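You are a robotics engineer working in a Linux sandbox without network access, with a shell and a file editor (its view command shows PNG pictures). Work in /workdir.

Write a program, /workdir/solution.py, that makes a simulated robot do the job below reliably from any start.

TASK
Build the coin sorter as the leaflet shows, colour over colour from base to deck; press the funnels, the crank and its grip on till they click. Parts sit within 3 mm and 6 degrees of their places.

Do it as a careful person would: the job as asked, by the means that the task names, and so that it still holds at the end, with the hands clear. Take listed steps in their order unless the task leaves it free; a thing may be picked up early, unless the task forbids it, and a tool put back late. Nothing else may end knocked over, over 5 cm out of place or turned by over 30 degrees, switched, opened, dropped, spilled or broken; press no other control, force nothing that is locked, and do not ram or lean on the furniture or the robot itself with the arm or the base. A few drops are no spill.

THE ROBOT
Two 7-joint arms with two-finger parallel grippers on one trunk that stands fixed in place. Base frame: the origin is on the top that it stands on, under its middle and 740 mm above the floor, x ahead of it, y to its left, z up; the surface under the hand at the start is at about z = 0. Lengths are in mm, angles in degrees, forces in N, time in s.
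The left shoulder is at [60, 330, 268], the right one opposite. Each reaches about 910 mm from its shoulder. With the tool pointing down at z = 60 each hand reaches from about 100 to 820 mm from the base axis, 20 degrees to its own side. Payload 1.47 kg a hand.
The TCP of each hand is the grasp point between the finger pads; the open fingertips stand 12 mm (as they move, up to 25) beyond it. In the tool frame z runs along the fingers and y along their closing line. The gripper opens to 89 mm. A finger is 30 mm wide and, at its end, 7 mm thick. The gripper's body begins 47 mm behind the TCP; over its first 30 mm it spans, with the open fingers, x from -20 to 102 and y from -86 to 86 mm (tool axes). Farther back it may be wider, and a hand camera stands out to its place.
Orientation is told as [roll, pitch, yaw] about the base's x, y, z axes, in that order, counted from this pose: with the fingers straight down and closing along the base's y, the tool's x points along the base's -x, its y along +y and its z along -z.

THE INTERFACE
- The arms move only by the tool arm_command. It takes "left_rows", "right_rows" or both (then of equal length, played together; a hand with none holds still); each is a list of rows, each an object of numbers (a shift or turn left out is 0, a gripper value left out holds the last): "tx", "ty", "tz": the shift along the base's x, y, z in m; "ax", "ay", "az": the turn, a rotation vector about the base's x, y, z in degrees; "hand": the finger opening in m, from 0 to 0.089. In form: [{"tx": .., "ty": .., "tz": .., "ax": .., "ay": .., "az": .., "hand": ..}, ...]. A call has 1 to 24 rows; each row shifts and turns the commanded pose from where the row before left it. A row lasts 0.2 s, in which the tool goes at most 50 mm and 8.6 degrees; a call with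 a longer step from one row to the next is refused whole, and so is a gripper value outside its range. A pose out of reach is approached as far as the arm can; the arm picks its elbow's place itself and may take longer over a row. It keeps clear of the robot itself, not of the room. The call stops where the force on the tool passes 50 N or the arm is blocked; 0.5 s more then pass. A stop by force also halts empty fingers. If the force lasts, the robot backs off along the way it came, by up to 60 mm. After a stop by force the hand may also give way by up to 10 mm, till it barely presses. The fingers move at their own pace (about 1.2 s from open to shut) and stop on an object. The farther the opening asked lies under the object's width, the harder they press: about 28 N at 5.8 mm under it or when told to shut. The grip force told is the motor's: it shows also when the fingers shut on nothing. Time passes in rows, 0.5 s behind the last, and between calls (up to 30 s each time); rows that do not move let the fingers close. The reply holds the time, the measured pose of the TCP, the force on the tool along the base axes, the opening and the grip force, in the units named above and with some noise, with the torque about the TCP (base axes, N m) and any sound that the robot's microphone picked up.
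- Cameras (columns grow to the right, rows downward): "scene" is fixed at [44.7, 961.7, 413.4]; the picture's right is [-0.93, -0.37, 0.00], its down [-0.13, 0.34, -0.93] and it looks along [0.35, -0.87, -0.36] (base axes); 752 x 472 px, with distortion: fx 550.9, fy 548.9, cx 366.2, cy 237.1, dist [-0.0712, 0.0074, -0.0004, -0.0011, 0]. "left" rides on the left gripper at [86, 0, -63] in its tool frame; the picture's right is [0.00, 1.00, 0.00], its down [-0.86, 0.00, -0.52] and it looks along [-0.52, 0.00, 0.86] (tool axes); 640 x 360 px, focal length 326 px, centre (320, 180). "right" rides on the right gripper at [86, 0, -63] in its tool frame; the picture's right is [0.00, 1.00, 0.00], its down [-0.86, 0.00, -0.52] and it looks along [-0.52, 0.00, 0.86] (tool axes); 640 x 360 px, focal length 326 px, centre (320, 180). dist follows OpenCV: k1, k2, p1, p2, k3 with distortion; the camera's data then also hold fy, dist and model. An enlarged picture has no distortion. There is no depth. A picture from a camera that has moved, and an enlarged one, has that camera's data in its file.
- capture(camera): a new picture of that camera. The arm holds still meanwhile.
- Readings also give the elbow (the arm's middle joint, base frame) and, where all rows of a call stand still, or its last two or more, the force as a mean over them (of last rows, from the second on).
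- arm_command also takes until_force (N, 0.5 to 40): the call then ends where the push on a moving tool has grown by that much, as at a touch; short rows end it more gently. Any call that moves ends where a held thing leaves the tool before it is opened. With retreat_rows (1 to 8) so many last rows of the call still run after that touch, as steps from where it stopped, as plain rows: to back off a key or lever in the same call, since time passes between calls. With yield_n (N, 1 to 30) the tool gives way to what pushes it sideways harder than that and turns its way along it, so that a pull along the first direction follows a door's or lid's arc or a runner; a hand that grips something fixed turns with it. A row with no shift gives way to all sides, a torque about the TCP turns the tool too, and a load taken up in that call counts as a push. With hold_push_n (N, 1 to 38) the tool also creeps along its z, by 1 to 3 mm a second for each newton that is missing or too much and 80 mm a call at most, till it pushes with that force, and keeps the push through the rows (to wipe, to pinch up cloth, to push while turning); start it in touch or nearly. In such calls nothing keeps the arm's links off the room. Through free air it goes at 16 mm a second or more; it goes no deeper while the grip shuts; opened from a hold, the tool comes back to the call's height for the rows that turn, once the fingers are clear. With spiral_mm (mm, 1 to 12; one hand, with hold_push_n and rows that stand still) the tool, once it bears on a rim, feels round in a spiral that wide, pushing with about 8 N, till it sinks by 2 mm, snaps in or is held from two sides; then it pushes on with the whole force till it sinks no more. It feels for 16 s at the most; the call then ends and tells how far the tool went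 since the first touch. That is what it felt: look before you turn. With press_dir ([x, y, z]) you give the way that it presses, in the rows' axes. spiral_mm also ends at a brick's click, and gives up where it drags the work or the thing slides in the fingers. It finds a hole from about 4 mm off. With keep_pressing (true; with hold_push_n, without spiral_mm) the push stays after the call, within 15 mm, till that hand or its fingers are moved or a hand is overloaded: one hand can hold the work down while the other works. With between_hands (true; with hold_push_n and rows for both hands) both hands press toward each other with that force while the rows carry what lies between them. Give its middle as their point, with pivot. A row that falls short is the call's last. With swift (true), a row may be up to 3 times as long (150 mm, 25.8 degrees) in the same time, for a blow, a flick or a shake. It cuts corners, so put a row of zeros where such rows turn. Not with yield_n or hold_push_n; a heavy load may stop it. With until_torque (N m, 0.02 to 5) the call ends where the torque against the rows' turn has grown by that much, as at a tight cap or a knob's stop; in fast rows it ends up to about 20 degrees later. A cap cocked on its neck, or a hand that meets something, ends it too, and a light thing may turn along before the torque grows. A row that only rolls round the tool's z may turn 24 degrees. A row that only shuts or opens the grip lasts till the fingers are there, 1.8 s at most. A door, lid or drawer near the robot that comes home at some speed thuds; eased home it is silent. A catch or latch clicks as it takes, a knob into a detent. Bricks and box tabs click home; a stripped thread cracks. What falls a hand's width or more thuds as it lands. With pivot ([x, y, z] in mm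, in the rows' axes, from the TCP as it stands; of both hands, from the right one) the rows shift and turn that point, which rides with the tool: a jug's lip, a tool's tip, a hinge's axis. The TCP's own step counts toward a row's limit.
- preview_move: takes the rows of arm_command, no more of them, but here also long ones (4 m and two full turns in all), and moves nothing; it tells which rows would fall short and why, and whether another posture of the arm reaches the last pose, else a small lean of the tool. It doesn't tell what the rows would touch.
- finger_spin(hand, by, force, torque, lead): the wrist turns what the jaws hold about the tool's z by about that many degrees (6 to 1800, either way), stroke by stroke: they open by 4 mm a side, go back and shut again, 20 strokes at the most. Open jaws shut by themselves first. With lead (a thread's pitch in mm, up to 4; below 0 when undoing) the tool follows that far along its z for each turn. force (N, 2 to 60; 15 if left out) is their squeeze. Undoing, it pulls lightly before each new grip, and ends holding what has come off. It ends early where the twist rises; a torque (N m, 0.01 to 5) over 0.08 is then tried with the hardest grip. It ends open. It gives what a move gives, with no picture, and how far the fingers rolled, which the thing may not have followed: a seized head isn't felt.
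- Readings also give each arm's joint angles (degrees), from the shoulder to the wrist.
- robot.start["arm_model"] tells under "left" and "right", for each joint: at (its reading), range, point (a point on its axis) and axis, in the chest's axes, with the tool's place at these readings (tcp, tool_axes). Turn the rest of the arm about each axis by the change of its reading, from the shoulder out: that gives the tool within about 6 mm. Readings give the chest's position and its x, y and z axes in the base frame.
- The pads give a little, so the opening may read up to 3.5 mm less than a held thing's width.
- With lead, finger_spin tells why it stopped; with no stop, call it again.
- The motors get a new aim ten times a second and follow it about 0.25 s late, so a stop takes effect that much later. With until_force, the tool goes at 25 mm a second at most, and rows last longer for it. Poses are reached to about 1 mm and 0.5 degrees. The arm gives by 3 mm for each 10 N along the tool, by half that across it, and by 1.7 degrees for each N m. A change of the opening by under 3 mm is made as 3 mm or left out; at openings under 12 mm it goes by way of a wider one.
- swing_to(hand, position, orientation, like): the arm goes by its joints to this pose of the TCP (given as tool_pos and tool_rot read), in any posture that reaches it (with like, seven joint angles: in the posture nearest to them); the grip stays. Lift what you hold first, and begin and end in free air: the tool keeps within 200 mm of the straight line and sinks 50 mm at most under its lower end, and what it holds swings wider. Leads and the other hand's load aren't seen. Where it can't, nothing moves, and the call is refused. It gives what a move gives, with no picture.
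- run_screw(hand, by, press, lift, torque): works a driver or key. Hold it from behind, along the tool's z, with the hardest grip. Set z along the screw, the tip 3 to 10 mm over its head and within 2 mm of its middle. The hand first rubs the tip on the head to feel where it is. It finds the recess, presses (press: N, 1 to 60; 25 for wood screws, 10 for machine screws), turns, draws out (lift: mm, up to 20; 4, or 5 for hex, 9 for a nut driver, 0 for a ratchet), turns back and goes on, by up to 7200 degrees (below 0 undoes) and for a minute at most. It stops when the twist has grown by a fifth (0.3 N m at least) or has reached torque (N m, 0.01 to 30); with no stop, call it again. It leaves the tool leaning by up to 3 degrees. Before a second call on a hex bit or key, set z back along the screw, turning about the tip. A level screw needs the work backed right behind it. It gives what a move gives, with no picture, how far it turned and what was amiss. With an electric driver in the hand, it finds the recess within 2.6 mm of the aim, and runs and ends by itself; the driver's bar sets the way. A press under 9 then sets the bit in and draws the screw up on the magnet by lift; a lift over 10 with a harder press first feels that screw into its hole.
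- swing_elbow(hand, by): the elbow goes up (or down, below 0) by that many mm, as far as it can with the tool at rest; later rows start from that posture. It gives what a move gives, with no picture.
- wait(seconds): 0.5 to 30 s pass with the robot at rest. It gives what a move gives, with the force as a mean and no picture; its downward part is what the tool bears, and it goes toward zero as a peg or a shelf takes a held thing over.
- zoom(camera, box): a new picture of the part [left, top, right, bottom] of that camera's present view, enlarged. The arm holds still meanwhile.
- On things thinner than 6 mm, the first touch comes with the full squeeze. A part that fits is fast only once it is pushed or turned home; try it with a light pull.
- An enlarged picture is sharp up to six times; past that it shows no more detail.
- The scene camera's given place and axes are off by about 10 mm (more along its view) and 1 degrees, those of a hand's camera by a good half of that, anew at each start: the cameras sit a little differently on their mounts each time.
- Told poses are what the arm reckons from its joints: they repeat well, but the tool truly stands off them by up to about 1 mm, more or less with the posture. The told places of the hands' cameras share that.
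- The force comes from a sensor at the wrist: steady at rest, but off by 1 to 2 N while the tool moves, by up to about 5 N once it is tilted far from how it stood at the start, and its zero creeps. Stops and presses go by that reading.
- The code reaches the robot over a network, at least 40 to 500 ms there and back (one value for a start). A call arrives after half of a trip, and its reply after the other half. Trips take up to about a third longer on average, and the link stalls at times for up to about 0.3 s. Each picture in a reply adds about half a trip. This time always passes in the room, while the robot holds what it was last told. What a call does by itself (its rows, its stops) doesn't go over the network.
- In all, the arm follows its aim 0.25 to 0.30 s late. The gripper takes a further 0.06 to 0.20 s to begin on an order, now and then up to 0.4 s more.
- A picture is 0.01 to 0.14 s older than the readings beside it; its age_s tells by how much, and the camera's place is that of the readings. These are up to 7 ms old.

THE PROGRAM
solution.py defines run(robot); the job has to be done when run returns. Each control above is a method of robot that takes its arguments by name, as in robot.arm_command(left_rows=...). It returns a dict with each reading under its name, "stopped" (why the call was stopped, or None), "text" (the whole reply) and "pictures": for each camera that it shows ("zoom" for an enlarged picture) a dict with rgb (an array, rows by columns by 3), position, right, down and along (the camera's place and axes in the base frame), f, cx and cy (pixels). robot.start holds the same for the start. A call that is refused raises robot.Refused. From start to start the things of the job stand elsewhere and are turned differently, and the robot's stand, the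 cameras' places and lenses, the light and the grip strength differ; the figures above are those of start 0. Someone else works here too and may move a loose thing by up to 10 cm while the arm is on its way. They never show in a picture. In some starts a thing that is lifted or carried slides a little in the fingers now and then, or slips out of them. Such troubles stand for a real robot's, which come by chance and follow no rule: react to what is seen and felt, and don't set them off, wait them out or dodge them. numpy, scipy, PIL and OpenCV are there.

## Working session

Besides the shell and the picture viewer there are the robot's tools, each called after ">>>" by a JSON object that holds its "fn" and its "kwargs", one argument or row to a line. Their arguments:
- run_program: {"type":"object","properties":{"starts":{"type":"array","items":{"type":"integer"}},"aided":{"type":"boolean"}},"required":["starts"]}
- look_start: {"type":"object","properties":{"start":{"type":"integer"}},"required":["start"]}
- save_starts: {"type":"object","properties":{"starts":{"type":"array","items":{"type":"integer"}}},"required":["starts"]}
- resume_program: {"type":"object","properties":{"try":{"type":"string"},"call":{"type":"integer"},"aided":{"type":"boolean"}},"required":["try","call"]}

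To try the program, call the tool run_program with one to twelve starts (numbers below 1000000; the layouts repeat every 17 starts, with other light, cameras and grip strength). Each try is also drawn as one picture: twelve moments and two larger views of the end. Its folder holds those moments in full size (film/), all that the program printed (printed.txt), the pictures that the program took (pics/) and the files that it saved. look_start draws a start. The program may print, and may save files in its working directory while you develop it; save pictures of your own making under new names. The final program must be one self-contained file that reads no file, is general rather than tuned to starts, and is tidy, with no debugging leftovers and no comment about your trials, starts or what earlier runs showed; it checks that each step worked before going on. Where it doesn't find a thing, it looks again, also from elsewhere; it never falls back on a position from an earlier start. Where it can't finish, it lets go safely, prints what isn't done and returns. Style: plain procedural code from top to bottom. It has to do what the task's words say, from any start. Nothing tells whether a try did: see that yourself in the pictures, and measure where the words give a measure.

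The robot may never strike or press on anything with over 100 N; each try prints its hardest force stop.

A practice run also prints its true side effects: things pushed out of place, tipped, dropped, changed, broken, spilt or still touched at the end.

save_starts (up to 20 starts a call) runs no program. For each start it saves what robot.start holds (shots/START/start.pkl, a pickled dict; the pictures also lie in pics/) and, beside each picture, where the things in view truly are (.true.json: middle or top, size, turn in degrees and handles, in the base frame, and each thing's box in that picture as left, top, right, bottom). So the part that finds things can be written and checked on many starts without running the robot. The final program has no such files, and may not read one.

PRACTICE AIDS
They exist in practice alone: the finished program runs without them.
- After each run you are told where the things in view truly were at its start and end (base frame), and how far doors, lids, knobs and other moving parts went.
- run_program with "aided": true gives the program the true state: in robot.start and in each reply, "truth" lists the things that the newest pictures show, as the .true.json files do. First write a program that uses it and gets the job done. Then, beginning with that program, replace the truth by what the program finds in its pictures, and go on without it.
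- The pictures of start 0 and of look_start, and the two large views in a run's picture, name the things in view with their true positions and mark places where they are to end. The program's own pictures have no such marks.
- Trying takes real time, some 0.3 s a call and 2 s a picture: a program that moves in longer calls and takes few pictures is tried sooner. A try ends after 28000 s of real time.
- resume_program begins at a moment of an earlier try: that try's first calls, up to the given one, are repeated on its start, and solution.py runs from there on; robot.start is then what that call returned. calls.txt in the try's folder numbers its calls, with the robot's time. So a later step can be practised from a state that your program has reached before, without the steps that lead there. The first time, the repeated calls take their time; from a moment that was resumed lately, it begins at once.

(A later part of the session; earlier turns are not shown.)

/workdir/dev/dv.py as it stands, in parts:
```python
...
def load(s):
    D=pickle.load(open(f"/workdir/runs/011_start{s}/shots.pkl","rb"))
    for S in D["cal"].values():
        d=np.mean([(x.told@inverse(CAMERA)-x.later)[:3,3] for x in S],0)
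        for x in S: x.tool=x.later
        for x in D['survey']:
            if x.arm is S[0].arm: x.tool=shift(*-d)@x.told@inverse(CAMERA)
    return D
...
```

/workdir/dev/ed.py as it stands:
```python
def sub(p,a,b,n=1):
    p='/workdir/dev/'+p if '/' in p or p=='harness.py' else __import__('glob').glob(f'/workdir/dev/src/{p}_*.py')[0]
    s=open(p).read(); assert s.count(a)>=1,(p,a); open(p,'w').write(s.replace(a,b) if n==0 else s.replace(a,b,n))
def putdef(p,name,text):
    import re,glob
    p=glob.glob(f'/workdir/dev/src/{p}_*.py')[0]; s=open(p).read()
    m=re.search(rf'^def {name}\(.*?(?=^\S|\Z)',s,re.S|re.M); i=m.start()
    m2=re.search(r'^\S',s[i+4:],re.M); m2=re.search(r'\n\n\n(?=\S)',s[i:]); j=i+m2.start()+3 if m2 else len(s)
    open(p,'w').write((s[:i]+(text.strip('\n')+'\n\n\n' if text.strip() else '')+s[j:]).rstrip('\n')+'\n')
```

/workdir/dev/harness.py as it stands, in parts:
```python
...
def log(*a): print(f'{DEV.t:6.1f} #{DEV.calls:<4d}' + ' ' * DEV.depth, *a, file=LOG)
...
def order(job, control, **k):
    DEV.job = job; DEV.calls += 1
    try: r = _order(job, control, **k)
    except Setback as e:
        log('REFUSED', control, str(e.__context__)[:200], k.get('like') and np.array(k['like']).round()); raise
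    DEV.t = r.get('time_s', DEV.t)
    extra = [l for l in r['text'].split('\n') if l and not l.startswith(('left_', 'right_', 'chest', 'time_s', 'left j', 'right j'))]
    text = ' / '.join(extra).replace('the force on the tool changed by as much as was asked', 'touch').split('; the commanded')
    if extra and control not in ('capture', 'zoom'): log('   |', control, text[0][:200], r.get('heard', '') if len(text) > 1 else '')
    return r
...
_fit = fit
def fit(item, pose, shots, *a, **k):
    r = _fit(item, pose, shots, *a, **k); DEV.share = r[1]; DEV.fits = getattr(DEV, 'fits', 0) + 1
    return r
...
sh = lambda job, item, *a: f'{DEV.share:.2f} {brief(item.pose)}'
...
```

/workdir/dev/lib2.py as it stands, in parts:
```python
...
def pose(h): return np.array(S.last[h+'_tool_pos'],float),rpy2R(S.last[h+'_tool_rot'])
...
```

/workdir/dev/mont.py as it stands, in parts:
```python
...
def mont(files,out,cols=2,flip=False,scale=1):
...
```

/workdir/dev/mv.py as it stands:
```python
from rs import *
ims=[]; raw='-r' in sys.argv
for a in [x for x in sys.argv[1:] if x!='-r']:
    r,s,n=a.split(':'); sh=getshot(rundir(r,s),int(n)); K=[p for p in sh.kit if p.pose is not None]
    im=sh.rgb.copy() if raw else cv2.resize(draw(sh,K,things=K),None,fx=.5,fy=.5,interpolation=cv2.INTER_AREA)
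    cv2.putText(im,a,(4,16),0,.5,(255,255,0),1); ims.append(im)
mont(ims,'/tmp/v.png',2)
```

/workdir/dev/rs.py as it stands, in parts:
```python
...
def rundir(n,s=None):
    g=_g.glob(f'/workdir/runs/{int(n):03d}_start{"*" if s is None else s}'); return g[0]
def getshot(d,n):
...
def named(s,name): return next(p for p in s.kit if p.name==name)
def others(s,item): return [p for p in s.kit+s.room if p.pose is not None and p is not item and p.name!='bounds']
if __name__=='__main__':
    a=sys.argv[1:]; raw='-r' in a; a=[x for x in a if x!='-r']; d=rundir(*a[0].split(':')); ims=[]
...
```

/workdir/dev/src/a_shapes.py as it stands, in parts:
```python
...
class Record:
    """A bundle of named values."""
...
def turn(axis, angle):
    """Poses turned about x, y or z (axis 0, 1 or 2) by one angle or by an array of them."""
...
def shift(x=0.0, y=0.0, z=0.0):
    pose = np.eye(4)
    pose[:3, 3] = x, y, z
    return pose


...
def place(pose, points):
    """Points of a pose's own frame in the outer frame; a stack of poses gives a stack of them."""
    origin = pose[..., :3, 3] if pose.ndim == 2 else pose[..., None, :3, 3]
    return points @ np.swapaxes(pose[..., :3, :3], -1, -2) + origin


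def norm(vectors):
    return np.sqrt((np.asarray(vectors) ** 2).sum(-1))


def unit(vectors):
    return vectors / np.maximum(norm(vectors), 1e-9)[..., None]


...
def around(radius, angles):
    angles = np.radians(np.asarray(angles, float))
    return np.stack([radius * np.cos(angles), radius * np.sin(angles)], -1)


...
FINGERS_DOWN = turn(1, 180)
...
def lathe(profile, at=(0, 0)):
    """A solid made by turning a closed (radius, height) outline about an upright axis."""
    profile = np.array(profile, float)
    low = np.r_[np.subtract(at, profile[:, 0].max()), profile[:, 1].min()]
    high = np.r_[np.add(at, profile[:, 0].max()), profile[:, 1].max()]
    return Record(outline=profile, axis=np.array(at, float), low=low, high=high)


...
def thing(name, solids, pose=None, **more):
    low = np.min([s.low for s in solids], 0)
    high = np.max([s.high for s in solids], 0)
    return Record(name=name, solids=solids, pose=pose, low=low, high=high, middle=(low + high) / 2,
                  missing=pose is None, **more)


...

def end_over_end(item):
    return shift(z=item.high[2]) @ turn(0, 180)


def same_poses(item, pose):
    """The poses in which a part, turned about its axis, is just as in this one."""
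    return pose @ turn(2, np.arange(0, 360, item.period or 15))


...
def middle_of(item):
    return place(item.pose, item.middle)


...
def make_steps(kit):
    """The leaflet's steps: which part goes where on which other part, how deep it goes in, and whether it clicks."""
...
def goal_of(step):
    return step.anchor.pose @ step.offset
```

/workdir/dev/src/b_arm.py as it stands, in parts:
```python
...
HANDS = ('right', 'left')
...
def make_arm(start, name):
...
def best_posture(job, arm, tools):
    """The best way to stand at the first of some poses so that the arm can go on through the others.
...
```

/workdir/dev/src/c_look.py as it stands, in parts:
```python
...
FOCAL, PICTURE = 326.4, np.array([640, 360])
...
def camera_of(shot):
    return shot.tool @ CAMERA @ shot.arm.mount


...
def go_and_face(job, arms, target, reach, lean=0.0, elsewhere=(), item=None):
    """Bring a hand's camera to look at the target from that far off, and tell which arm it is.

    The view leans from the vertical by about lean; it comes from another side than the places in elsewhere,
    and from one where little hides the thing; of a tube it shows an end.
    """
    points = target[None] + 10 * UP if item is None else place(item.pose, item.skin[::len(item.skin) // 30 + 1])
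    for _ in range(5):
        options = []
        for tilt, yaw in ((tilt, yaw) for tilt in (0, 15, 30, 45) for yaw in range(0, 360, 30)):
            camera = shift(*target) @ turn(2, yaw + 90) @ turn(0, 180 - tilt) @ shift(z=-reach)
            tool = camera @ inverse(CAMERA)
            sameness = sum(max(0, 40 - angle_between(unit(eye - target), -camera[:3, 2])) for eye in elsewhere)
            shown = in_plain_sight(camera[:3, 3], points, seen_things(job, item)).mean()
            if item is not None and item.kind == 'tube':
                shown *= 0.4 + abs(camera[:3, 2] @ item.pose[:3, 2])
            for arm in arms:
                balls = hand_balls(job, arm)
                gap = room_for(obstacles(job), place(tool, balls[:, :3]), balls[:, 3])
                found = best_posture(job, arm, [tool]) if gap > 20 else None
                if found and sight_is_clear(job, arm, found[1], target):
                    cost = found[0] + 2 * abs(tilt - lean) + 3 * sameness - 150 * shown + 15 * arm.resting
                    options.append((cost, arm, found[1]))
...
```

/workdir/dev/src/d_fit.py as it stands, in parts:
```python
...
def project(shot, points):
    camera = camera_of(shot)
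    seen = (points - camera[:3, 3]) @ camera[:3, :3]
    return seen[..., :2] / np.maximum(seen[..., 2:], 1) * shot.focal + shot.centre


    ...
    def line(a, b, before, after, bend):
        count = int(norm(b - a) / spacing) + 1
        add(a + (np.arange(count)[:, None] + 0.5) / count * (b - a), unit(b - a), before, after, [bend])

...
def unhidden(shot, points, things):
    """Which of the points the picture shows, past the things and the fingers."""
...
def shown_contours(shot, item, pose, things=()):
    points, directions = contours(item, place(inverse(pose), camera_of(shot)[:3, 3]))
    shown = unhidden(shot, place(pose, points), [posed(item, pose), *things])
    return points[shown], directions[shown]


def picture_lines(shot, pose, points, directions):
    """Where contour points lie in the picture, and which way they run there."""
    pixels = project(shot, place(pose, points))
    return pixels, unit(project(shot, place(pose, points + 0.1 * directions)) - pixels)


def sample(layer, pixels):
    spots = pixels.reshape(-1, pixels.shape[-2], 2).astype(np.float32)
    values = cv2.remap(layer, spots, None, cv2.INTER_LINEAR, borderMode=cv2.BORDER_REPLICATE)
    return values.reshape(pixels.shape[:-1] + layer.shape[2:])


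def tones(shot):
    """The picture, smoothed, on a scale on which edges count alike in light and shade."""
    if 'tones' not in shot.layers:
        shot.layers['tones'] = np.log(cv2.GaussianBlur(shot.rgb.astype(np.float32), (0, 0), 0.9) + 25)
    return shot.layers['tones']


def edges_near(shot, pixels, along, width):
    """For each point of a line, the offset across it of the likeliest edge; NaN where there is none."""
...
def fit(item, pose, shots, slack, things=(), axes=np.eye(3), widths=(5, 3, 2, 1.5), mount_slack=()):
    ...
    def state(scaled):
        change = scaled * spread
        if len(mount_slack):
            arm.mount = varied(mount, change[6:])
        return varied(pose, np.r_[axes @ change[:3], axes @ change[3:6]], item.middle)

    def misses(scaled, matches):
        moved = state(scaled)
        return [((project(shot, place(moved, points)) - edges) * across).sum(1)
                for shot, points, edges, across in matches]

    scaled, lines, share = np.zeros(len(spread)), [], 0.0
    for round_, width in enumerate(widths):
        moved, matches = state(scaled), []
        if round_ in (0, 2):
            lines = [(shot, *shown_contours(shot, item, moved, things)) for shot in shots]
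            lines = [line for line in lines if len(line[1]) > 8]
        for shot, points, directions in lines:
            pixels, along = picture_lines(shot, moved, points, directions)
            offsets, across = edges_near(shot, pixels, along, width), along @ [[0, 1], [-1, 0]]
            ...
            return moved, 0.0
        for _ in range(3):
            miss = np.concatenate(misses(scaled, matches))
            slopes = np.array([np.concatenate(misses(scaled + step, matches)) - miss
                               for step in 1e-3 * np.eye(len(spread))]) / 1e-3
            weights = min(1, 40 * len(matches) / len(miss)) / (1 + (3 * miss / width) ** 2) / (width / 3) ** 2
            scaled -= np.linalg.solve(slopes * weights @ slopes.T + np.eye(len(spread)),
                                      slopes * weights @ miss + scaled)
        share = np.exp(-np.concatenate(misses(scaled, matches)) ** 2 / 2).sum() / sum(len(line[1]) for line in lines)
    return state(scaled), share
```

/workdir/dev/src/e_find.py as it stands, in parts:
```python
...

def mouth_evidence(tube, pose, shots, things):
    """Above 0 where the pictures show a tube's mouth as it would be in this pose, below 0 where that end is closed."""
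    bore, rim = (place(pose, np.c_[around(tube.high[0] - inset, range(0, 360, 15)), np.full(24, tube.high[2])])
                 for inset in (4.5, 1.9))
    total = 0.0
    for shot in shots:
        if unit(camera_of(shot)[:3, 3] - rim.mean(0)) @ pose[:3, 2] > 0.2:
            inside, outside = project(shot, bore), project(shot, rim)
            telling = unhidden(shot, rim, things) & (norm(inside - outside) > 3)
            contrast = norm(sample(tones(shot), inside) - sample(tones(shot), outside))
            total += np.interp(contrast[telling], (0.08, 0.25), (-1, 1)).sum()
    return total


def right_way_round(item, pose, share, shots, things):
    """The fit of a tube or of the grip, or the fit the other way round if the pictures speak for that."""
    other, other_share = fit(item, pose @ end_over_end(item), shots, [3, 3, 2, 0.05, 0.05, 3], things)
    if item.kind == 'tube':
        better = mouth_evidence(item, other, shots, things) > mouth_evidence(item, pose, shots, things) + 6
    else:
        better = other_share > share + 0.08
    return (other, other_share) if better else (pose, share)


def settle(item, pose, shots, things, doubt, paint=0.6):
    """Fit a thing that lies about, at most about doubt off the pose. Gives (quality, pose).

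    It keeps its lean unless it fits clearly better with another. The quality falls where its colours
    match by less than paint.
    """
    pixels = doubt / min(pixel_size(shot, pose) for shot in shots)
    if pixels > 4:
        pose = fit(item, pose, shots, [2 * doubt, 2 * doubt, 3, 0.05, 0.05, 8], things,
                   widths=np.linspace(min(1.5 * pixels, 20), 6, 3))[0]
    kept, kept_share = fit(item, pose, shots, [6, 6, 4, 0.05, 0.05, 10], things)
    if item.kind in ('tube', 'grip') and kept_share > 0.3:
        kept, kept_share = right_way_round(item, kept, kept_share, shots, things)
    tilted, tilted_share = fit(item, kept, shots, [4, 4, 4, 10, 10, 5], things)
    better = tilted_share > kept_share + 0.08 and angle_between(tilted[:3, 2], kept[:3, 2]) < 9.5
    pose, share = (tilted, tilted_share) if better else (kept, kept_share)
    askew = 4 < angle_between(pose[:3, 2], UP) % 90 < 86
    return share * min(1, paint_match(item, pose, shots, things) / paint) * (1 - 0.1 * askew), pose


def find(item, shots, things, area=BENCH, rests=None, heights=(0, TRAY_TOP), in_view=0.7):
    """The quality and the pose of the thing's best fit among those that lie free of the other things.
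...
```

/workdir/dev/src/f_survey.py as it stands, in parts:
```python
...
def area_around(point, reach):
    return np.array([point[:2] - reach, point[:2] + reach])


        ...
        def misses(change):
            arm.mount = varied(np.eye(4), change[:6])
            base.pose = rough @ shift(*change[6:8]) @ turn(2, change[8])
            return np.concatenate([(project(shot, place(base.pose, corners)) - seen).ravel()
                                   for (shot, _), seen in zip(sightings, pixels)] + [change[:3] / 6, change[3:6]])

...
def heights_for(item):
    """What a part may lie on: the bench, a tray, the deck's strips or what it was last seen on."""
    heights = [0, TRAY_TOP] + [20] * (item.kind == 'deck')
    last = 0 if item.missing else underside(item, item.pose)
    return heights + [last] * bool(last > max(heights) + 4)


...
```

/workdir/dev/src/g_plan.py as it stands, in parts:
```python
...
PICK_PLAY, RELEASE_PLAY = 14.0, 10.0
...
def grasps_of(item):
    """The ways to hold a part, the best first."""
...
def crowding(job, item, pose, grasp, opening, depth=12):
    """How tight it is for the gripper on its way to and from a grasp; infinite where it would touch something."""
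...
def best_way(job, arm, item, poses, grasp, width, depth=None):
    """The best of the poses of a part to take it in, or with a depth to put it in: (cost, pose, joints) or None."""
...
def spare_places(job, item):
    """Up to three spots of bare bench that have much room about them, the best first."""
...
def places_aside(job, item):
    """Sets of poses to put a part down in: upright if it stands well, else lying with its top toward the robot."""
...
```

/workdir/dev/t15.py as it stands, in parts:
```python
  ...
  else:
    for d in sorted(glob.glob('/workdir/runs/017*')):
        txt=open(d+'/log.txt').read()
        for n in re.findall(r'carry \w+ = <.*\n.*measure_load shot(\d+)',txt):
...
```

```bash
cd /workdir/dev; cp -r src /tmp/src_017; cat > t16.py <<'E'
from rs import *
import re
def dshare(item,pose,shots,things):
    tot=[];
    for shot in shots:
        P,Dn=shown_contours(shot,item,pose,things)
        if len(P)<=8: continue
        px,al=picture_lines(shot,pose,P,Dn); off=edges_near(shot,px,al,1.5); w=np.nan_to_num(np.exp(-off**2/2))
        M=(al.T*w)@al; M0=al.T@al
        ev=np.sort(np.linalg.eigvals(np.linalg.solve(M0+1e-6*np.eye(2),M)).real)
        tot.append((len(P),w.mean(),ev[0],np.sqrt(max(ev[0]*ev[1],0))))
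    t=np.array(tot); return (t[:,1:]*t[:,:1]).sum(0)/t[:,0].sum()
for d in sorted(glob.glob('/workdir/runs/017*')):
    txt=open(d+'/log.txt').read(); out=[]
    for name,ok,a,q in re.findall(r'inspect (pillar) = (\w+) shot(\d+) q(\S+)',txt):
        S=[getshot(d,k) for k in (int(a)-1,int(a))]
        c=camera_of(S[0]); 
        cands=[p for p in S[0].kit if p.name==name and p.pose is not None]
        it=min(cands,key=lambda p:norm(project(S[0],middle_of(p))-PICTURE/2)+norm(project(S[1],middle_of(p))-PICTURE/2))
        T=others(S[0],it); qq,p=find(it,S,T,area_around(middle_of(it),15),heights=heights_for(it))
        if p is None: continue
        out.append(f"{a}:{'U' if abs(p[2,2])>.9 else 'L'}{dshare(it,p,S,T).round(2)}")
    print(d[-3:],' '.join(out),flush=True)
E
export OMP_NUM_THREADS=1; time python t16.py
```

```text
102 22:U[0.87 0.82 0.86] 24:U[0.79 0.66 0.73] 26:U[0.85 0.76 0.81] 28:U[0.81 0.76 0.8 ]
103 22:U[0.81 0.68 0.76] 24:U[0.85 0.73 0.8 ] 26:U[0.83 0.76 0.81] 28:U[0.85 0.77 0.82]
106 34:U[0.78 0.71 0.76] 36:U[0.74 0.64 0.71] 38:U[0.74 0.61 0.69] 40:U[0.78 0.62 0.71]
107 22:U[0.79 0.65 0.73] 24:U[0.82 0.64 0.74] 26:U[0.77 0.58 0.69] 28:U[0.82 0.74 0.79] 136:L[0.18 0.14 0.17] 138:L[0.36 0.   0.02] 140:L[0.38 0.16 0.19] 150:L[0.63 0.04 0.15] 165:L[0.76 0.55 0.67]
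108 22:U[0.76 0.7  0.74] 24:U[0.7  0.48 0.59] 26:U[0.78 0.73 0.77] 28:U[0.77 0.58 0.68]
109 24:U[0.81 0.58 0.69] 26:U[0.86 0.78 0.82] 28:U[0.79 0.56 0.68] 30:U[0.86 0.74 0.81]
110 24:U[0.82 0.79 0.81] 26:U[0.74 0.65 0.71] 28:U[0.84 0.76 0.81] 30:U[0.76 0.59 0.7 ]
111 22:U[0.8  0.7  0.76] 24:U[0.78 0.6  0.7 ] 26:U[0.77 0.72 0.75] 28:U[0.76 0.58 0.68]
112 30:U[0.77 0.6  0.7 ] 32:U[0.82 0.6  0.72] 34:U[0.8  0.56 0.69] 36:U[0.81 0.62 0.73]
113 24:U[0.73 0.55 0.65] 26:U[0.69 0.57 0.64] 28:L[0.42 0.16 0.27] 30:U[0.79 0.6  0.7 ]
real	0m18.714s
user	0m18.226s
sys	0m0.497s
```

```bash
cd /workdir/dev; grep -v "bear\|measure_\|follow\|sits_right\|push_home\|touch" ../runs/017_start109/log.txt | cut -c1-170 | sed -n 1,75p; OMP_NUM_THREADS=1 python mv.py 17:109:1 17:109:2 17:109:19 17:109:21
```

```text
   2.3 #1       | swing_to head pan, tilt: [8.8, 62.3] 
   5.2 #2       | swing_to head pan, tilt: [8.8, 62.3] 
  11.2 #3       | swing_to head pan, tilt: [8.8, 62.3] 
  12.3 #4       | wait head pan, tilt: [8.8, 62.3] 
  14.6 #6       | swing_to head pan, tilt: [8.8, 62.3] 
  15.8 #7       | wait head pan, tilt: [8.8, 62.3] 
  19.4 #9       | swing_to head pan, tilt: [8.8, 62.3] 
  20.5 #10      | wait head pan, tilt: [8.8, 62.3] 
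  22.9 #12      | swing_to head pan, tilt: [8.8, 62.3] 
  24.1 #13      | wait head pan, tilt: [8.8, 62.3] 
  30.6 #15      | swing_to head pan, tilt: [8.8, 62.3] 
  33.0 #16      | swing_to head pan, tilt: [8.8, 62.3] 
  34.1 #17      | wait head pan, tilt: [8.8, 62.3] 
  36.9 #19      | swing_to head pan, tilt: [8.8, 62.3] 
  38.0 #20      | wait head pan, tilt: [8.8, 62.3] 
  41.3 #22      | swing_to head pan, tilt: [8.8, 62.3] 
  42.5 #23      | wait head pan, tilt: [8.8, 62.3] 
  45.2 #25      | swing_to head pan, tilt: [8.8, 62.3] 
  46.4 #26      | wait head pan, tilt: [8.8, 62.3] 
  50.9 #28       | swing_to head pan, tilt: [8.8, 62.3] 
  52.0 #29       | wait head pan, tilt: [8.8, 62.3] 
  54.5 #31       | swing_to head pan, tilt: [8.8, 62.3] 
  60.5 #32       | swing_to head pan, tilt: [8.8, 62.3] 
  61.6 #33       | swing_to head pan, tilt: [8.8, 62.3] 
  62.7 #34       | wait head pan, tilt: [8.8, 62.3] 
  69.2 #36       | swing_to head pan, tilt: [8.8, 62.3] 
  70.3 #37       | wait head pan, tilt: [8.8, 62.3] 
  73.1 #39       | swing_to head pan, tilt: [8.8, 62.3] 
  74.2 #40       | wait head pan, tilt: [8.8, 62.3] 
  77.5 #42       | swing_to head pan, tilt: [8.8, 62.3] 
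  78.8 #43       | wait head pan, tilt: [8.8, 62.3] 
  78.8 #44   calibrate left = None 0.80 <[422.7  29.2   0. ] z[  0   0 100] a3.9> mount [ 5.2  2.5 -8.9] 
  81.3 #45       | swing_to head pan, tilt: [8.8, 62.3] 
  85.8 #46       | swing_to head pan, tilt: [8.8, 62.3] 
  88.6 #47       | swing_to head pan, tilt: [8.8, 62.3] 
  89.8 #48       | wait head pan, tilt: [8.8, 62.3] 
  92.8 #50       | swing_to head pan, tilt: [8.8, 62.3] 
  94.0 #51       | wait head pan, tilt: [8.8, 62.3] 
  96.3 #53       | swing_to head pan, tilt: [8.8, 62.3] 
 101.3 #54       | swing_to head pan, tilt: [8.8, 62.3] 
 103.2 #55       | swing_to head pan, tilt: [8.8, 62.3] 
 104.4 #56       | wait head pan, tilt: [8.8, 62.3] 
 110.9 #58       | swing_to head pan, tilt: [8.8, 62.3] 
 112.0 #59       | wait head pan, tilt: [8.8, 62.3] 
 116.7 #61       | swing_to head pan, tilt: [8.8, 62.3] 
 117.9 #62       | wait head pan, tilt: [8.8, 62.3] 
 117.9 #63   calibrate right = None 0.73 <[421.7  30.2  -0. ] z[  0   0 100] a3.6> mount [ 3.1  5.6 -8.8] [2s]
 117.9 #63   find leaflet 1-8 (0.81,<[564.   -2.7   3.4] z[47  0 88] a89.5>) [2s]
 117.9 #63   find deck 1-8 (0.79,<[430.3 385.4  20.7] z[  0   0 100] a-90.1>) [2s]
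 117.9 #63   find hopper ring 1-8 (0.72,<[268.1 243.5   9.3] z[  0   0 100] a3.6>) [1s]
 117.9 #63   find star wheel 1-8 (0.77,<[260.4 410.5   9.8] z[  0   0 100] a89.8>) [2s]
 117.9 #63   find green funnel 1-8 (0.71,<[ 317.7 -261.5    8.5] z[  0   0 100] a7.0>) [4s]
 117.9 #63   find red funnel 1-8 (0.65,<[ 280.7 -335.1    8.2] z[  0   0 100] a-1.2>) [5s]
 117.9 #63   find blue funnel 1-8 (0.58,<[ 274.6 -108.6    8.9] z[  0   0 100] a8.4>) [6s]
 117.9 #63   find orange funnel 1-8 (0.67,<[ 175.1 -326.4   -1.1] z[  0   0 100] a1.4>) [10s]
 117.9 #63   find green tube 1-8 (0.71,<[ 450.4 -299.7   12.2] z[100  -8   0] a85.4>) [2s]
 117.9 #63   find red tube 1-8 (0.80,<[ 468.7 -200.4   13.6] z[100  -6   0] a86.6>) [2s]
 117.9 #63   find blue tube 1-8 (0.72,<[ 332.3 -333.1    6.9] z[  0   0 100] a-4.8>) [1s]
 117.9 #63   find orange tube 1-8 (0.72,<[ 333.9 -169.2    9.7] z[  0   0 100] a-3.2>) [4s]
 117.9 #63   find pillar 1-8 (0.66,<[ 404.1 -267.7    7.5] z[  0   0 100] a0.3>) [2s]
 117.9 #63   find pillar 1-8 (0.64,<[ 405.8 -134.7   10. ] z[  0   0 100] a1.7>) [2s]
 117.9 #63   find pillar 1-8 (0.63,<[ 405.  -198.7   12.8] z[  0   0 100] a10.1>) [2s]
 117.9 #63   find pillar 1-8 (0.60,<[ 405.6 -334.     9.9] z[  0   0 100] a-9.2>) [3s]
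 117.9 #63   find crank 1-8 (0.69,<[385.2 224.5   8.7] z[ -1   4 100] a0.3>) [39s]
 117.9 #63   find grip 1-8 (0.76,<[520.4 216.6  20.6] z[ 10 100   0] a174.3>) [8s]
 150.3 #64       | swing_to head pan, tilt: [8.8, 62.3] 
 151.3 #65       | swing_to head pan, tilt: [8.8, 62.3] 
 152.5 #66       | wait head pan, tilt: [8.8, 62.3] 
 156.8 #68       | swing_to head pan, tilt: [8.8, 62.3] 
 158.0 #69       | wait head pan, tilt: [8.8, 62.3] 
 158.0 #70   inspect green tube = True shot20 q0.73 <[ 453.1 -299.9   14.7] z[100  -8   0] a175.4> 
 162.5 #71       | swing_to head pan, tilt: [8.8, 62.3] 
 163.7 #72       | wait head pan, tilt: [8.8, 62.3] 
 165.5 #74       | swing_to head pan, tilt: [8.8, 62.3] 
 169.7 #75       | swing_to head pan, tilt: [8.8, 62.3] 
```

View /tmp/v.png

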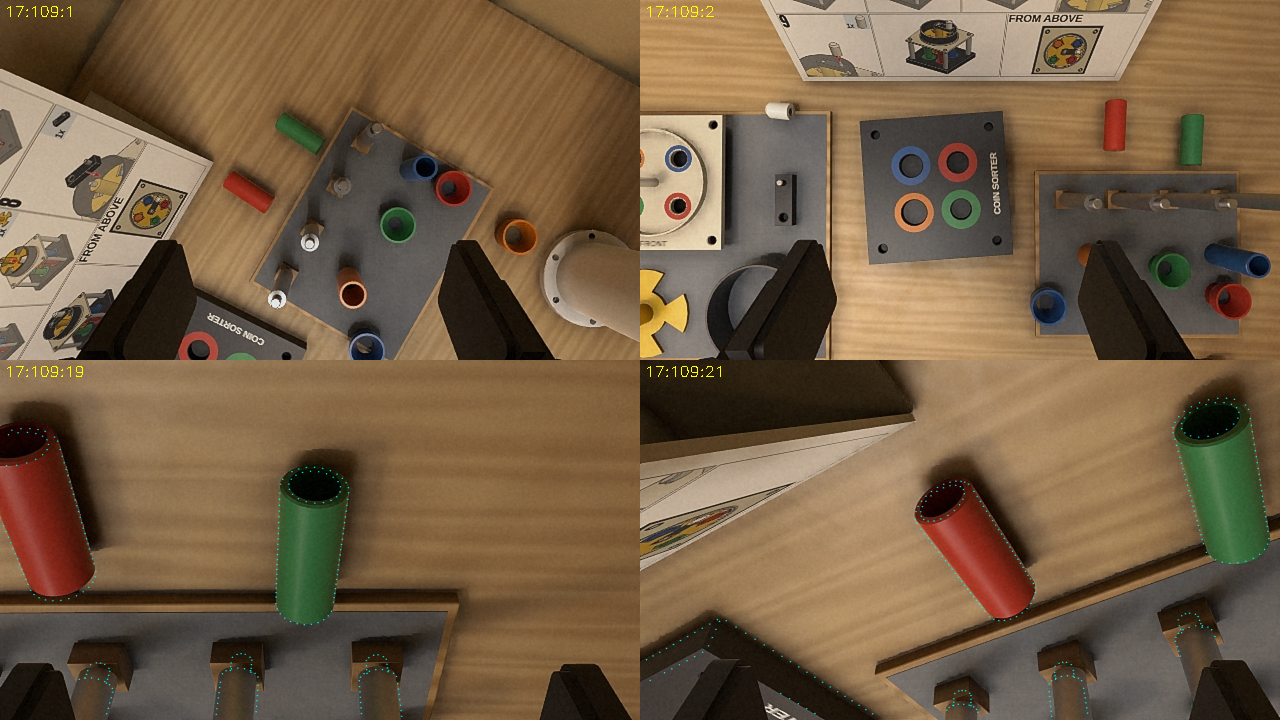

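```bash
cd /workdir/dev; cat >> rs.py <<'E'
def offjob(run,st,n,built=1):
    d=rundir(run,st); last=getshot(d,n); S=[getshot(d,k) for k in range(1,9)]
    cal={}
    for k in range(18,n+1)[::-1]:
        s=getshot(d,k); cal.setdefault(s.arm.name,s.arm)
    for k in range(9,19)[::-1]:
        s=getshot(d,k); cal.setdefault(s.arm.name,s.arm)
    for s in S: s.arm=cal[s.arm.name]
    start=pickle.load(open('/workdir/shots/0/start.pkl','rb'))
    room=[thing('leaflet',t.solids,t.pose) if t.name=='leaflet' else t for t in last.room]
    room+=[thing('holder', [lathe([(10, 0), (17, 0), (17, 21), (10, 21)])], p) for nm,p in last.D['room'] if nm=='holder']
    job=Record(readings=dict(start),room=room,kit=last.kit,built=last.kit[:built],steps=make_steps(last.kit),arms={n:make_arm(start,n) for n in HANDS},overview=S,refused=[],dice=np.random.default_rng(0))
    for arm in job.arms.values():
        spot = shift(330, 1.25 * arm.shoulder[1] + 90 * (arm.shoulder[1] < 0), 350)
        arm.rest=min(filter(None,[best_posture(job, arm, [spot @ turn(2, yaw) @ FINGERS_DOWN]) for yaw in range(0, 360, 30)]), key=first)[1]
    return job
E
python - <<'E'
s=open('rs.py').read()
i=s.index("if __name__"); j=s.index("def offjob")
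open('rs.py','w').write(s[:i]+s[j:]+s[i:j])
E
sed -i "s/'chest', 'time_s'/'chest', 'head pan', 'time_s'/" harness.py
cat > t17.py <<'E'
from rs import *
job=offjob(17,109,int(sys.argv[1]))
arm=job.arms['right']
for name in ('green tube','red tube'):
    it=next(p for p in job.kit if p.name==name); step=next(s for s in job.steps if s.item is it)
    print(name,middle_of(it),it.pose[:3,2])
    poses=same_poses(it,it.pose)
    aside=places_aside(job,it)
    for g in grasps_of(it):
        cr=[crowding(job,it,p,g.pose,g.width+PICK_PLAY) if (p@g.pose)[2,2]<.1 else np.inf for p in poses]
        if not np.isfinite(cr).any(): continue
        take=best_way(job,arm,it,poses,g.pose,g.width)
        put=best_way(job,arm,it,same_poses(it,goal_of(step)),g.pose,g.width,12)
        pa=[best_way(job,arm,it,goals,g.pose,g.width,0) for goals in aside]
        print(f'c{g.cost:.0f} toolz',g.pose[:3,2].round(1),'x',g.pose[:3,0].round(1),'crowd',np.isfinite(cr).sum(),round(min(cr)),'take',take and round(take[0]),'put',put and round(put[0]),[p and round(p[0]) for p in pa])
    print(spare_places(job,it))
E
ls ../runs/017_start109/*.pkl | wc -l; OMP_NUM_THREADS=1 python t17.py 40
```

```text
40
green tube [ 484.97 -302.5    14.72] [ 1.   -0.08  0.  ]
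c53 toolz [ 0.9  0.  -0.5] x [-0.5  0.  -0.9] crowd 1 7 take None put None [None, None, None, None, None, None]
c60 toolz [-1.   0.  -0.3] x [-0.3  0.   1. ] crowd 1 7 take 24 put None [None, None, None, None, None, None]
c65 toolz [ 1.   0.  -0.3] x [-0.3  0.  -1. ] crowd 1 7 take 52 put None [None, None, None, None, None, None]
c72 toolz [-1.  0. -0.] x [-0.  0.  1.] crowd 1 7 take 24 put None [None, None, None, None, None, None]
[array([300., 580.,   0.]), array([200., 580.,   0.]), array([400., 580.,   0.])]
red tube [ 501.71 -202.73   13.04] [ 1.   -0.06 -0.  ]
c65 toolz [ 1.   0.  -0.3] x [-0.3  0.  -1. ] crowd 1 12 take 44 put None [None, None, None, None, None, None]
[array([300., 580.,   0.]), array([200., 580.,   0.]), array([400., 580.,   0.])]
```

```bash
cd /workdir/dev; cat ../runs/017*/log.txt | grep "sits_right" | python3 -c "
import sys,re,collections
D=collections.defaultdict(list)
for l in sys.stdin:
    m=re.search(r'sits_right (.*?) \((.*?)\) = (\w+) q(\S+) off \[(.*?)\] \((.*?),(.*?)\)',l)
    if m[3]=='True': D[m[1].split()[-1]].append(float(m[4]))
    else: print(l.strip()[:150])
for k,v in D.items(): print(k,len(v),sorted(v)[:6])
"; cat ../runs/017*/log.txt | grep "measure_anchor" | python3 -c "
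import sys,re,collections
D=collections.defaultdict(list)
for l in sys.stdin:
    m=re.search(r'measure_anchor (.*?) = (\w+) (\S+)',l); D[m[1]].append(float(m[3]))
for k,v in D.items(): print(k,len(v),sorted(v)[:12])
"
```

```text
669.2 #428   sits_right pillar (shot70) = False q0.82 off [-0.6 -1.8 -3. ] (3.50,0.01)
730.3 #473   sits_right pillar (shot76) = False q0.80 off [ 0.6 -1.3 -2.3] (2.75,0.00)
1123.8 #746   sits_right grip (shot116) = False q0.58 off [ 4.1 -0.1 -2.1] (4.62,0.00)
1135.0 #754   sits_right grip (shot117,shot118) = False q0.74 off [ 0.1  0.1 25. ] (4.24,179.99)
226.0 #126   sits_right green tube (shot34) = False q0.83 off [ 1.7  0.2 -3.3] (3.68,0.00)
283.5 #169   sits_right red tube (shot40) = False q0.86 off [ 1.4 -0.2 -2.8] (3.17,0.00)
703.3 #457   sits_right pillar (shot74) = False q0.80 off [ 0.9 -1.1 -2.3] (2.65,0.01)
806.8 #527    sits_right pillar (shot85,shot86) = False q0.77 off [ 1.8  0.1 -2.8] (3.33,0.01)
1046.2 #705   sits_right grip (shot108) = False q0.33 off [-2.   0.1  0.3] (2.04,0.00)
326.3 #173   sits_right green tube (shot48) = False q0.82 off [-1.6  0.9 -1.9] (2.67,0.01)
379.4 #208   sits_right red tube (shot54) = False q0.89 off [ 1.4 -2.1 -4.2] (4.93,0.01)
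595.3 #346   sits_right green funnel (shot72) = False q0.69 off [-1.8 -3.2 -6.5] (7.49,0.00)
902.2 #557   sits_right pillar (shot100) = False q0.72 off [ 0.6 -1.4 -2.7] (3.06,0.01)
1000.0 #617   sits_right pillar (shot110) = False q0.87 off [-0.9 -0.2  2.8] (2.92,0.01)
1022.7 #629    sits_right pillar (shot113,shot114) = False q0.78 off [ 0.2 -1.7 -3.4] (3.78,0.01)
1033.5 #635    sits_right pillar (shot113,shot114) = False q0.93 off [0.8 4.4 6.4] (6.61,2.81)
1213.7 #764   sits_right crank (shot134) = False q0.69 off [ 1.   0.1 -2.4] (2.63,0.60)
1282.0 #815   sits_right grip (shot140) = False q0.16 off [-1.1  5.7 -1.3] (5.94,0.00)
573.7 #308   sits_right green tube (shot70) = False q0.82 off [-5.3  5.2 -2.8] (7.91,0.01)
1173.2 #682   sits_right pillar (shot128) = False q0.88 off [ 0.8  0.5 -2.7] (2.84,0.01)
363.8 #208   sits_right green tube (shot42) = False q0.82 off [-1.1  1.5 -2.3] (2.97,0.01)
417.8 #243   sits_right red tube (shot48) = False q0.86 off [ 0.8 -1.1 -2.4] (2.75,0.00)
477.4 #279   sits_right blue tube (shot54) = False q0.81 off [-6.5  1.6 -3.3] (7.50,0.00)
942.0 #598    sits_right pillar (shot93,shot94) = False q0.89 off [ 2.4 -0.7  8.7] (8.68,1.95)
1217.4 #796   sits_right grip (shot124) = False q0.91 off [ 1.  -1.7  3.8] (4.28,0.00)
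302.8 #143   sits_right green tube (shot40) = False q0.85 off [ 0.   1.1 -3.1] (3.24,0.01)
364.3 #178   sits_right red tube (shot46) = False q0.89 off [ 1.   1.1 -2.6] (3.02,0.01)
939.1 #522    sits_right pillar (shot89,shot90) = False q0.76 off [-0.   0.3  4.8] (4.76,0.01)
252.7 #128   sits_right red tube (shot34) = False q0.85 off [-1.5 -0.4 -3.5] (3.84,0.00)
1334.4 #895   sits_right pillar (shot112) = False q0.83 off [-2.4  1.3 -3.5] (4.47,0.00)
1357.1 #908    sits_right pillar (shot115,shot116) = False q0.95 off [ 0.1 -1.6  8.6] (8.64,1.30)
1426.0 #952    sits_right pillar (shot125,shot126) = False q0.91 off [-1.   1.  -2.4] (2.73,0.01)
1435.3 #958    sits_right pillar (shot125,shot126) = False q0.87 off [-1.9 -0.  -2.1] (2.83,0.02)
1677.5 #1131  sits_right grip (shot150) = False q0.63 off [ 3.9  4.  -0.9] (5.66,0.00)
462.1 #208   sits_right green tube (shot60) = False q0.88 off [ 2.7 -0.4 -5.7] (6.30,0.01)
517.1 #243   sits_right red tube (shot66) = False q0.90 off [-1.   0.8 -2.4] (2.73,0.01)
1079.7 #598   sits_right pillar (shot108) = False q0.78 off [ 1.4  0.8 -2.2] (2.71,0.03)
1497.5 #857   sits_right grip (shot144) = False q0.98 off [ 2.2 -2.4  3.2] (4.60,0.00)
314.3 #157   sits_right green tube (shot42) = False q0.84 off [-1.5 -0.4 -3. ] (3.39,0.00)
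583.0 #313   sits_right orange tube (shot64) = False q0.91 off [-2.2 -0.2 -2.1] (3.10,0.01)
tube 38 [0.75, 0.75, 0.76, 0.77, 0.78, 0.78]
funnel 68 [0.69, 0.7, 0.7, 0.71, 0.71, 0.72]
pillar 66 [0.61, 0.62, 0.68, 0.7, 0.71, 0.71]
deck 7 [0.67, 0.71, 0.73, 0.73, 0.75, 0.75]
ring 7 [0.65, 0.78, 0.81, 0.83, 0.83, 0.84]
wheel 7 [0.68, 0.69, 0.77, 0.79, 0.79, 0.82]
crank 7 [0.73, 0.73, 0.77, 0.8, 0.82, 0.88]
grip 5 [0.58, 0.67, 0.69, 0.72, 0.83]
base 365 [0.0, 0.0, 0.0, 0.57, 0.65, 0.65, 0.67, 0.68, 0.68, 0.69, 0.7, 0.7]
deck 33 [0.49, 0.61, 0.62, 0.62, 0.63, 0.65, 0.65, 0.66, 0.66, 0.66, 0.68, 0.68]
star wheel 20 [0.6, 0.64, 0.65, 0.65, 0.67, 0.69, 0.7, 0.72, 0.73, 0.73, 0.74, 0.76]
crank 63 [0.14, 0.15, 0.18, 0.33, 0.4, 0.58, 0.67, 0.69, 0.69, 0.7, 0.72, 0.72]
```

```bash
cd /workdir/dev; cat > /tmp/e1.py <<'E'
import sys; sys.path.insert(0,'/workdir/dev')
from ed import *
# --- shapes
putdef('a','end_over_end','''
def end_over_end(item):
    """The turn that swaps a part's ends; the grip's chamfered tip is left out of its length."""
    return shift(z=25 if item.kind == 'grip' else item.high[2]) @ turn(0, 180)
''')
# --- fit: share
sub('d','''def fit(item, pose, shots,''','''def share_found(pose, lines):
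    """The share of the contours that lie on edges; it counts for less where those all run one way."""
    shares = []
    for shot, points, directions in lines:
        pixels, along = picture_lines(shot, pose, points, directions)
        found = np.nan_to_num(np.exp(-edges_near(shot, pixels, along, 1.5) ** 2 / 2))
        spreads = [np.linalg.det(along.T * weights @ along + 2 * weights.mean() * np.eye(2))
                   for weights in (found, np.ones(len(found)))]
        shares.append(min(found.mean(), 1.2 * np.sqrt(max(spreads[0], 0) / spreads[1])))
    return np.average(shares, weights=[len(line[1]) for line in lines])


def fit(item, pose, shots,''')
sub('d','scaled, lines, share = np.zeros(len(spread)), [], 0.0','scaled, lines = np.zeros(len(spread)), []')
sub('d','''        share = np.exp(-np.concatenate(misses(scaled, matches)) ** 2 / 2).sum() / sum(len(line[1]) for line in lines)
    return state(scaled), share''','''    return state(scaled), share_found(state(scaled), lines)''')
# --- find: mouth
putdef('e','mouth_evidence','''
def mouth_evidence(item, pose, shots, things):
    """Above 0 where the pictures show the mouth of a tube or of the grip as in this pose, below 0 where it is shut."""
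    mouth = pose @ (shift(z=item.high[2]) if item.kind == 'tube' else turn(0, 180))
    radii = item.high[0] - np.array((4.5, 1.9) if item.kind == 'tube' else (7.7, 2.5))
    bore, rim = (place(mouth, np.c_[around(radius, range(0, 360, 15)), np.zeros(24)]) for radius in radii)
    total = 0.0
    for shot in shots:
        if unit(camera_of(shot)[:3, 3] - mouth[:3, 3]) @ mouth[:3, 2] > 0.25:
            inside, outside = project(shot, bore), project(shot, rim)
            telling = unhidden(shot, rim, things) & (norm(inside - outside) > 3)
            contrast = norm(sample(tones(shot), inside) - sample(tones(shot), outside))
            total += np.interp(contrast[telling], (0.08, 0.25) if item.kind == 'tube' else (0.3, 0.7), (-1, 1)).sum()
    return total
''')
putdef('e','right_way_round','''
def wrong_way_round(item, pose, shots, things):
    """Whether the pictures show a part's mouth at the other end than this pose has it."""
    return item.kind in ('tube', 'grip') and (mouth_evidence(item, pose @ end_over_end(item), shots, things)
                                              > mouth_evidence(item, pose, shots, things) + 7)
''')
sub('e','''    if item.kind in ('tube', 'grip') and kept_share > 0.3:
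        kept, kept_share = right_way_round(item, kept, kept_share, shots, things)
''','''    if kept_share > 0.3 and wrong_way_round(item, kept, shots, things):
        kept, kept_share = fit(item, kept @ end_over_end(item), shots, [3, 3, 2, 0.05, 0.05, 3], things)
''')
sub('c','''from one where little hides the thing; of a tube it shows an end.''','''from one where little hides the thing; of a tube or the grip it shows an end.''')
sub('c',"if item is not None and item.kind == 'tube':","if item is not None and item.kind in ('tube', 'grip'):")
E
python /tmp/e1.py; cat > t13.py <<'E'
from rs import *
import re
for d in sorted(glob.glob('/workdir/runs/01[567]*')):
    txt=open(d+'/log.txt').read(); out=[]
    L=[(n,[int(a)]) for n,a in re.findall(r'follow (grip) shot(\d+)',txt)]+[(n,[int(a)-1,int(a)]) for n,a in re.findall(r'inspect (grip) = True shot(\d+)',txt)]+[(n,[int(a)]) for n,a in re.findall(r'sits_right (grip) \(shot(\d+)[,)]',txt)]
    L=sorted(L,key=lambda x:x[1])[:9]
    for n,ns in L:
        S=[getshot(d,k) for k in ns]; it=named(S[0],n)
        if it.pose is None: continue
        T=others(S[0],it); p,q=fit(it,it.pose,S,[6,6,4,.05,.05,10],T)
        a,b=mouth_evidence(it,p,S,T),mouth_evidence(it,p@end_over_end(it),S,T)
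        out.append(f"{ns[0]}{'U' if p[2,2]>.9 else 'I' if p[2,2]<-.9 else 'L'}q{q:.2f}:{a:.0f}/{b:.0f}")
    for a in re.findall(r'measure_load shot(\d+)',txt):
        s=getshot(d,int(a)); it=s.kit[s.D['load']]
        if it.kind=='grip' and len(out)<14:
            p,q=fit(it,it.pose,[s],[2,2,2,3,3,3]); out.append(f"H{a}q{q:.2f}:{mouth_evidence(it,p,[s],[]):.0f}/{mouth_evidence(it,p@end_over_end(it),[s],[]):.0f}")
    if out: print(d[-12:],' '.join(out))
E
OMP_NUM_THREADS=1 python t13.py
```

```text
s/015_start0 19Lq0.72:3/0 21Lq0.93:-2/0
s/015_start3 21Uq0.28:0/-36 97Lq0.85:0/-18
s/015_start4 21Lq0.39:-2/-19 110Lq0.79:0/0
s/015_start6 21Lq0.74:0/-15
s/016_start1 27Lq0.58:4/0
s/016_start2 33Lq0.64:0/0 114Lq0.99:0/-6 115Lq0.91:0/-11 117Uq0.88:0/-24 H116q0.88:0/-1
s/016_start4 27Lq0.37:-20/-21
s/016_start5 27Lq0.75:4/0
s/016_start6 27Lq0.81:0/-14 29Lq0.94:0/-5 30Lq0.75:0/-8
017_start102 29Lq0.74:0/-15 31Lq0.86:-7/0 32Lq0.95:4/0 34Lq0.88:2/0 107Lq0.92:0/-2 108Lq0.96:0/-19 111Lq0.82:0/-14 113Lq0.86:1/0 114Lq0.84:11/0 H33q0.89:24/0 H115q0.90:24/0 H121q0.65:-17/0 H125q0.00:0/-24 H129q0.56:-24/0
017_start103 29Lq0.57:6/0 105Lq0.88:0/0 106Lq0.87:0/0 108Uq0.82:0/0 109Uq0.85:0/-15 H107q0.71:0/0
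017_start106 43Lq0.29:2/0 137Lq0.52:0/0 138Lq0.91:-19/0 140Uq0.87:0/0 141Uq0.92:0/-11 H139q0.76:13/0
017_start107 29Lq0.84:3/0
017_start108 29Lq0.82:0/-15 31Lq0.99:0/-4 32Lq0.86:0/-7 34Lq0.29:0/-6 35Lq0.99:0/-5 36Lq0.73:0/-7 38Uq0.99:0/-24 121Uq0.94:0/-22 122Uq0.94:0/-23 H33q0.84:0/7 H37q0.99:0/0 H123q0.93:0/-5
017_start109 31Lq0.87:4/0
017_start110 35Iq0.50:48/0 115Uq0.99:0/24 116Uq0.97:0/24 125Uq0.95:0/24 126Uq0.98:0/24 127Uq0.98:0/24 136Uq0.99:0/24 137Uq0.99:0/24 138Uq0.97:0/24 H117q0.95:0/-8 H118q0.72:0/-11 H119q0.93:0/-10 H120q0.85:0/-8 H121q0.95:0/-11
017_start111 29Lq0.86:5/-20 147Lq0.86:0/0 148Lq0.88:-11/0 150Uq0.89:0/0 151Uq0.98:0/-18 H149q0.80:22/0
017_start112 55Lq0.39:0/-10 141Lq0.93:0/-24 142Lq0.87:0/-5 144Uq0.98:0/-24 145Uq0.64:0/-9 H143q0.99:0/4
017_start113 31Lq0.60:0/-19 33Lq0.34:0/-23 34Lq0.00:0/-24 37Lq0.53:0/-8
```

```bash
cd /workdir/dev; cat > crop.py <<'E'
from rs import *
ims=[]
for a in sys.argv[2:]:
    r,s,n=a.split(':'); sh=getshot(rundir(r,s),int(n)); it=named(sh,sys.argv[1]) if sh.D['load'] is None else sh.kit[sh.D['load']]
    P=project(sh,place(it.pose,it.skin)); c=P.mean(0); h=max(np.ptp(P,axis=0).max()*.75,20)
    M=np.array([[160/h,0,160-c[0]*160/h],[0,160/h,160-c[1]*160/h]]); im=cv2.warpAffine(sh.rgb,M,(320,320),flags=cv2.INTER_CUBIC)
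    cv2.putText(im,a,(4,16),0,.5,(255,255,0),1); ims.append(im)
mont(ims,'/tmp/v.png',4)
E
OMP_NUM_THREADS=1 python crop.py grip 17:106:138 17:111:148 17:102:31 17:102:32 17:108:33 17:112:143 17:110:117 17:102:121 17:110:116 17:106:139 17:108:123 17:103:107; cat mont.py
```

```text
import sys, numpy as np
from PIL import Image
def mont(files,out,cols=2,flip=False,scale=1):
    ims=[np.array(Image.open(f).convert('RGB')) if isinstance(f,str) else f for f in files]
    if flip: ims=[i[::-1,::-1] for i in ims]
    H=max(i.shape[0] for i in ims); W=max(i.shape[1] for i in ims)
    rows=(len(ims)+cols-1)//cols
    o=np.zeros((rows*H,cols*W,3),np.uint8)
    for k,i in enumerate(ims): o[k//cols*H:k//cols*H+i.shape[0],k%cols*W:k%cols*W+i.shape[1]]=i
    im=Image.fromarray(o)
    if scale!=1: im=im.resize((int(im.width*scale),int(im.height*scale)),Image.LANCZOS)
    im.save(out)
if __name__=='__main__':
    a=sys.argv[1:]; flip='-f' in a; a=[x for x in a if x!='-f']
    mont(a[2:],a[0],int(a[1]),flip)
```

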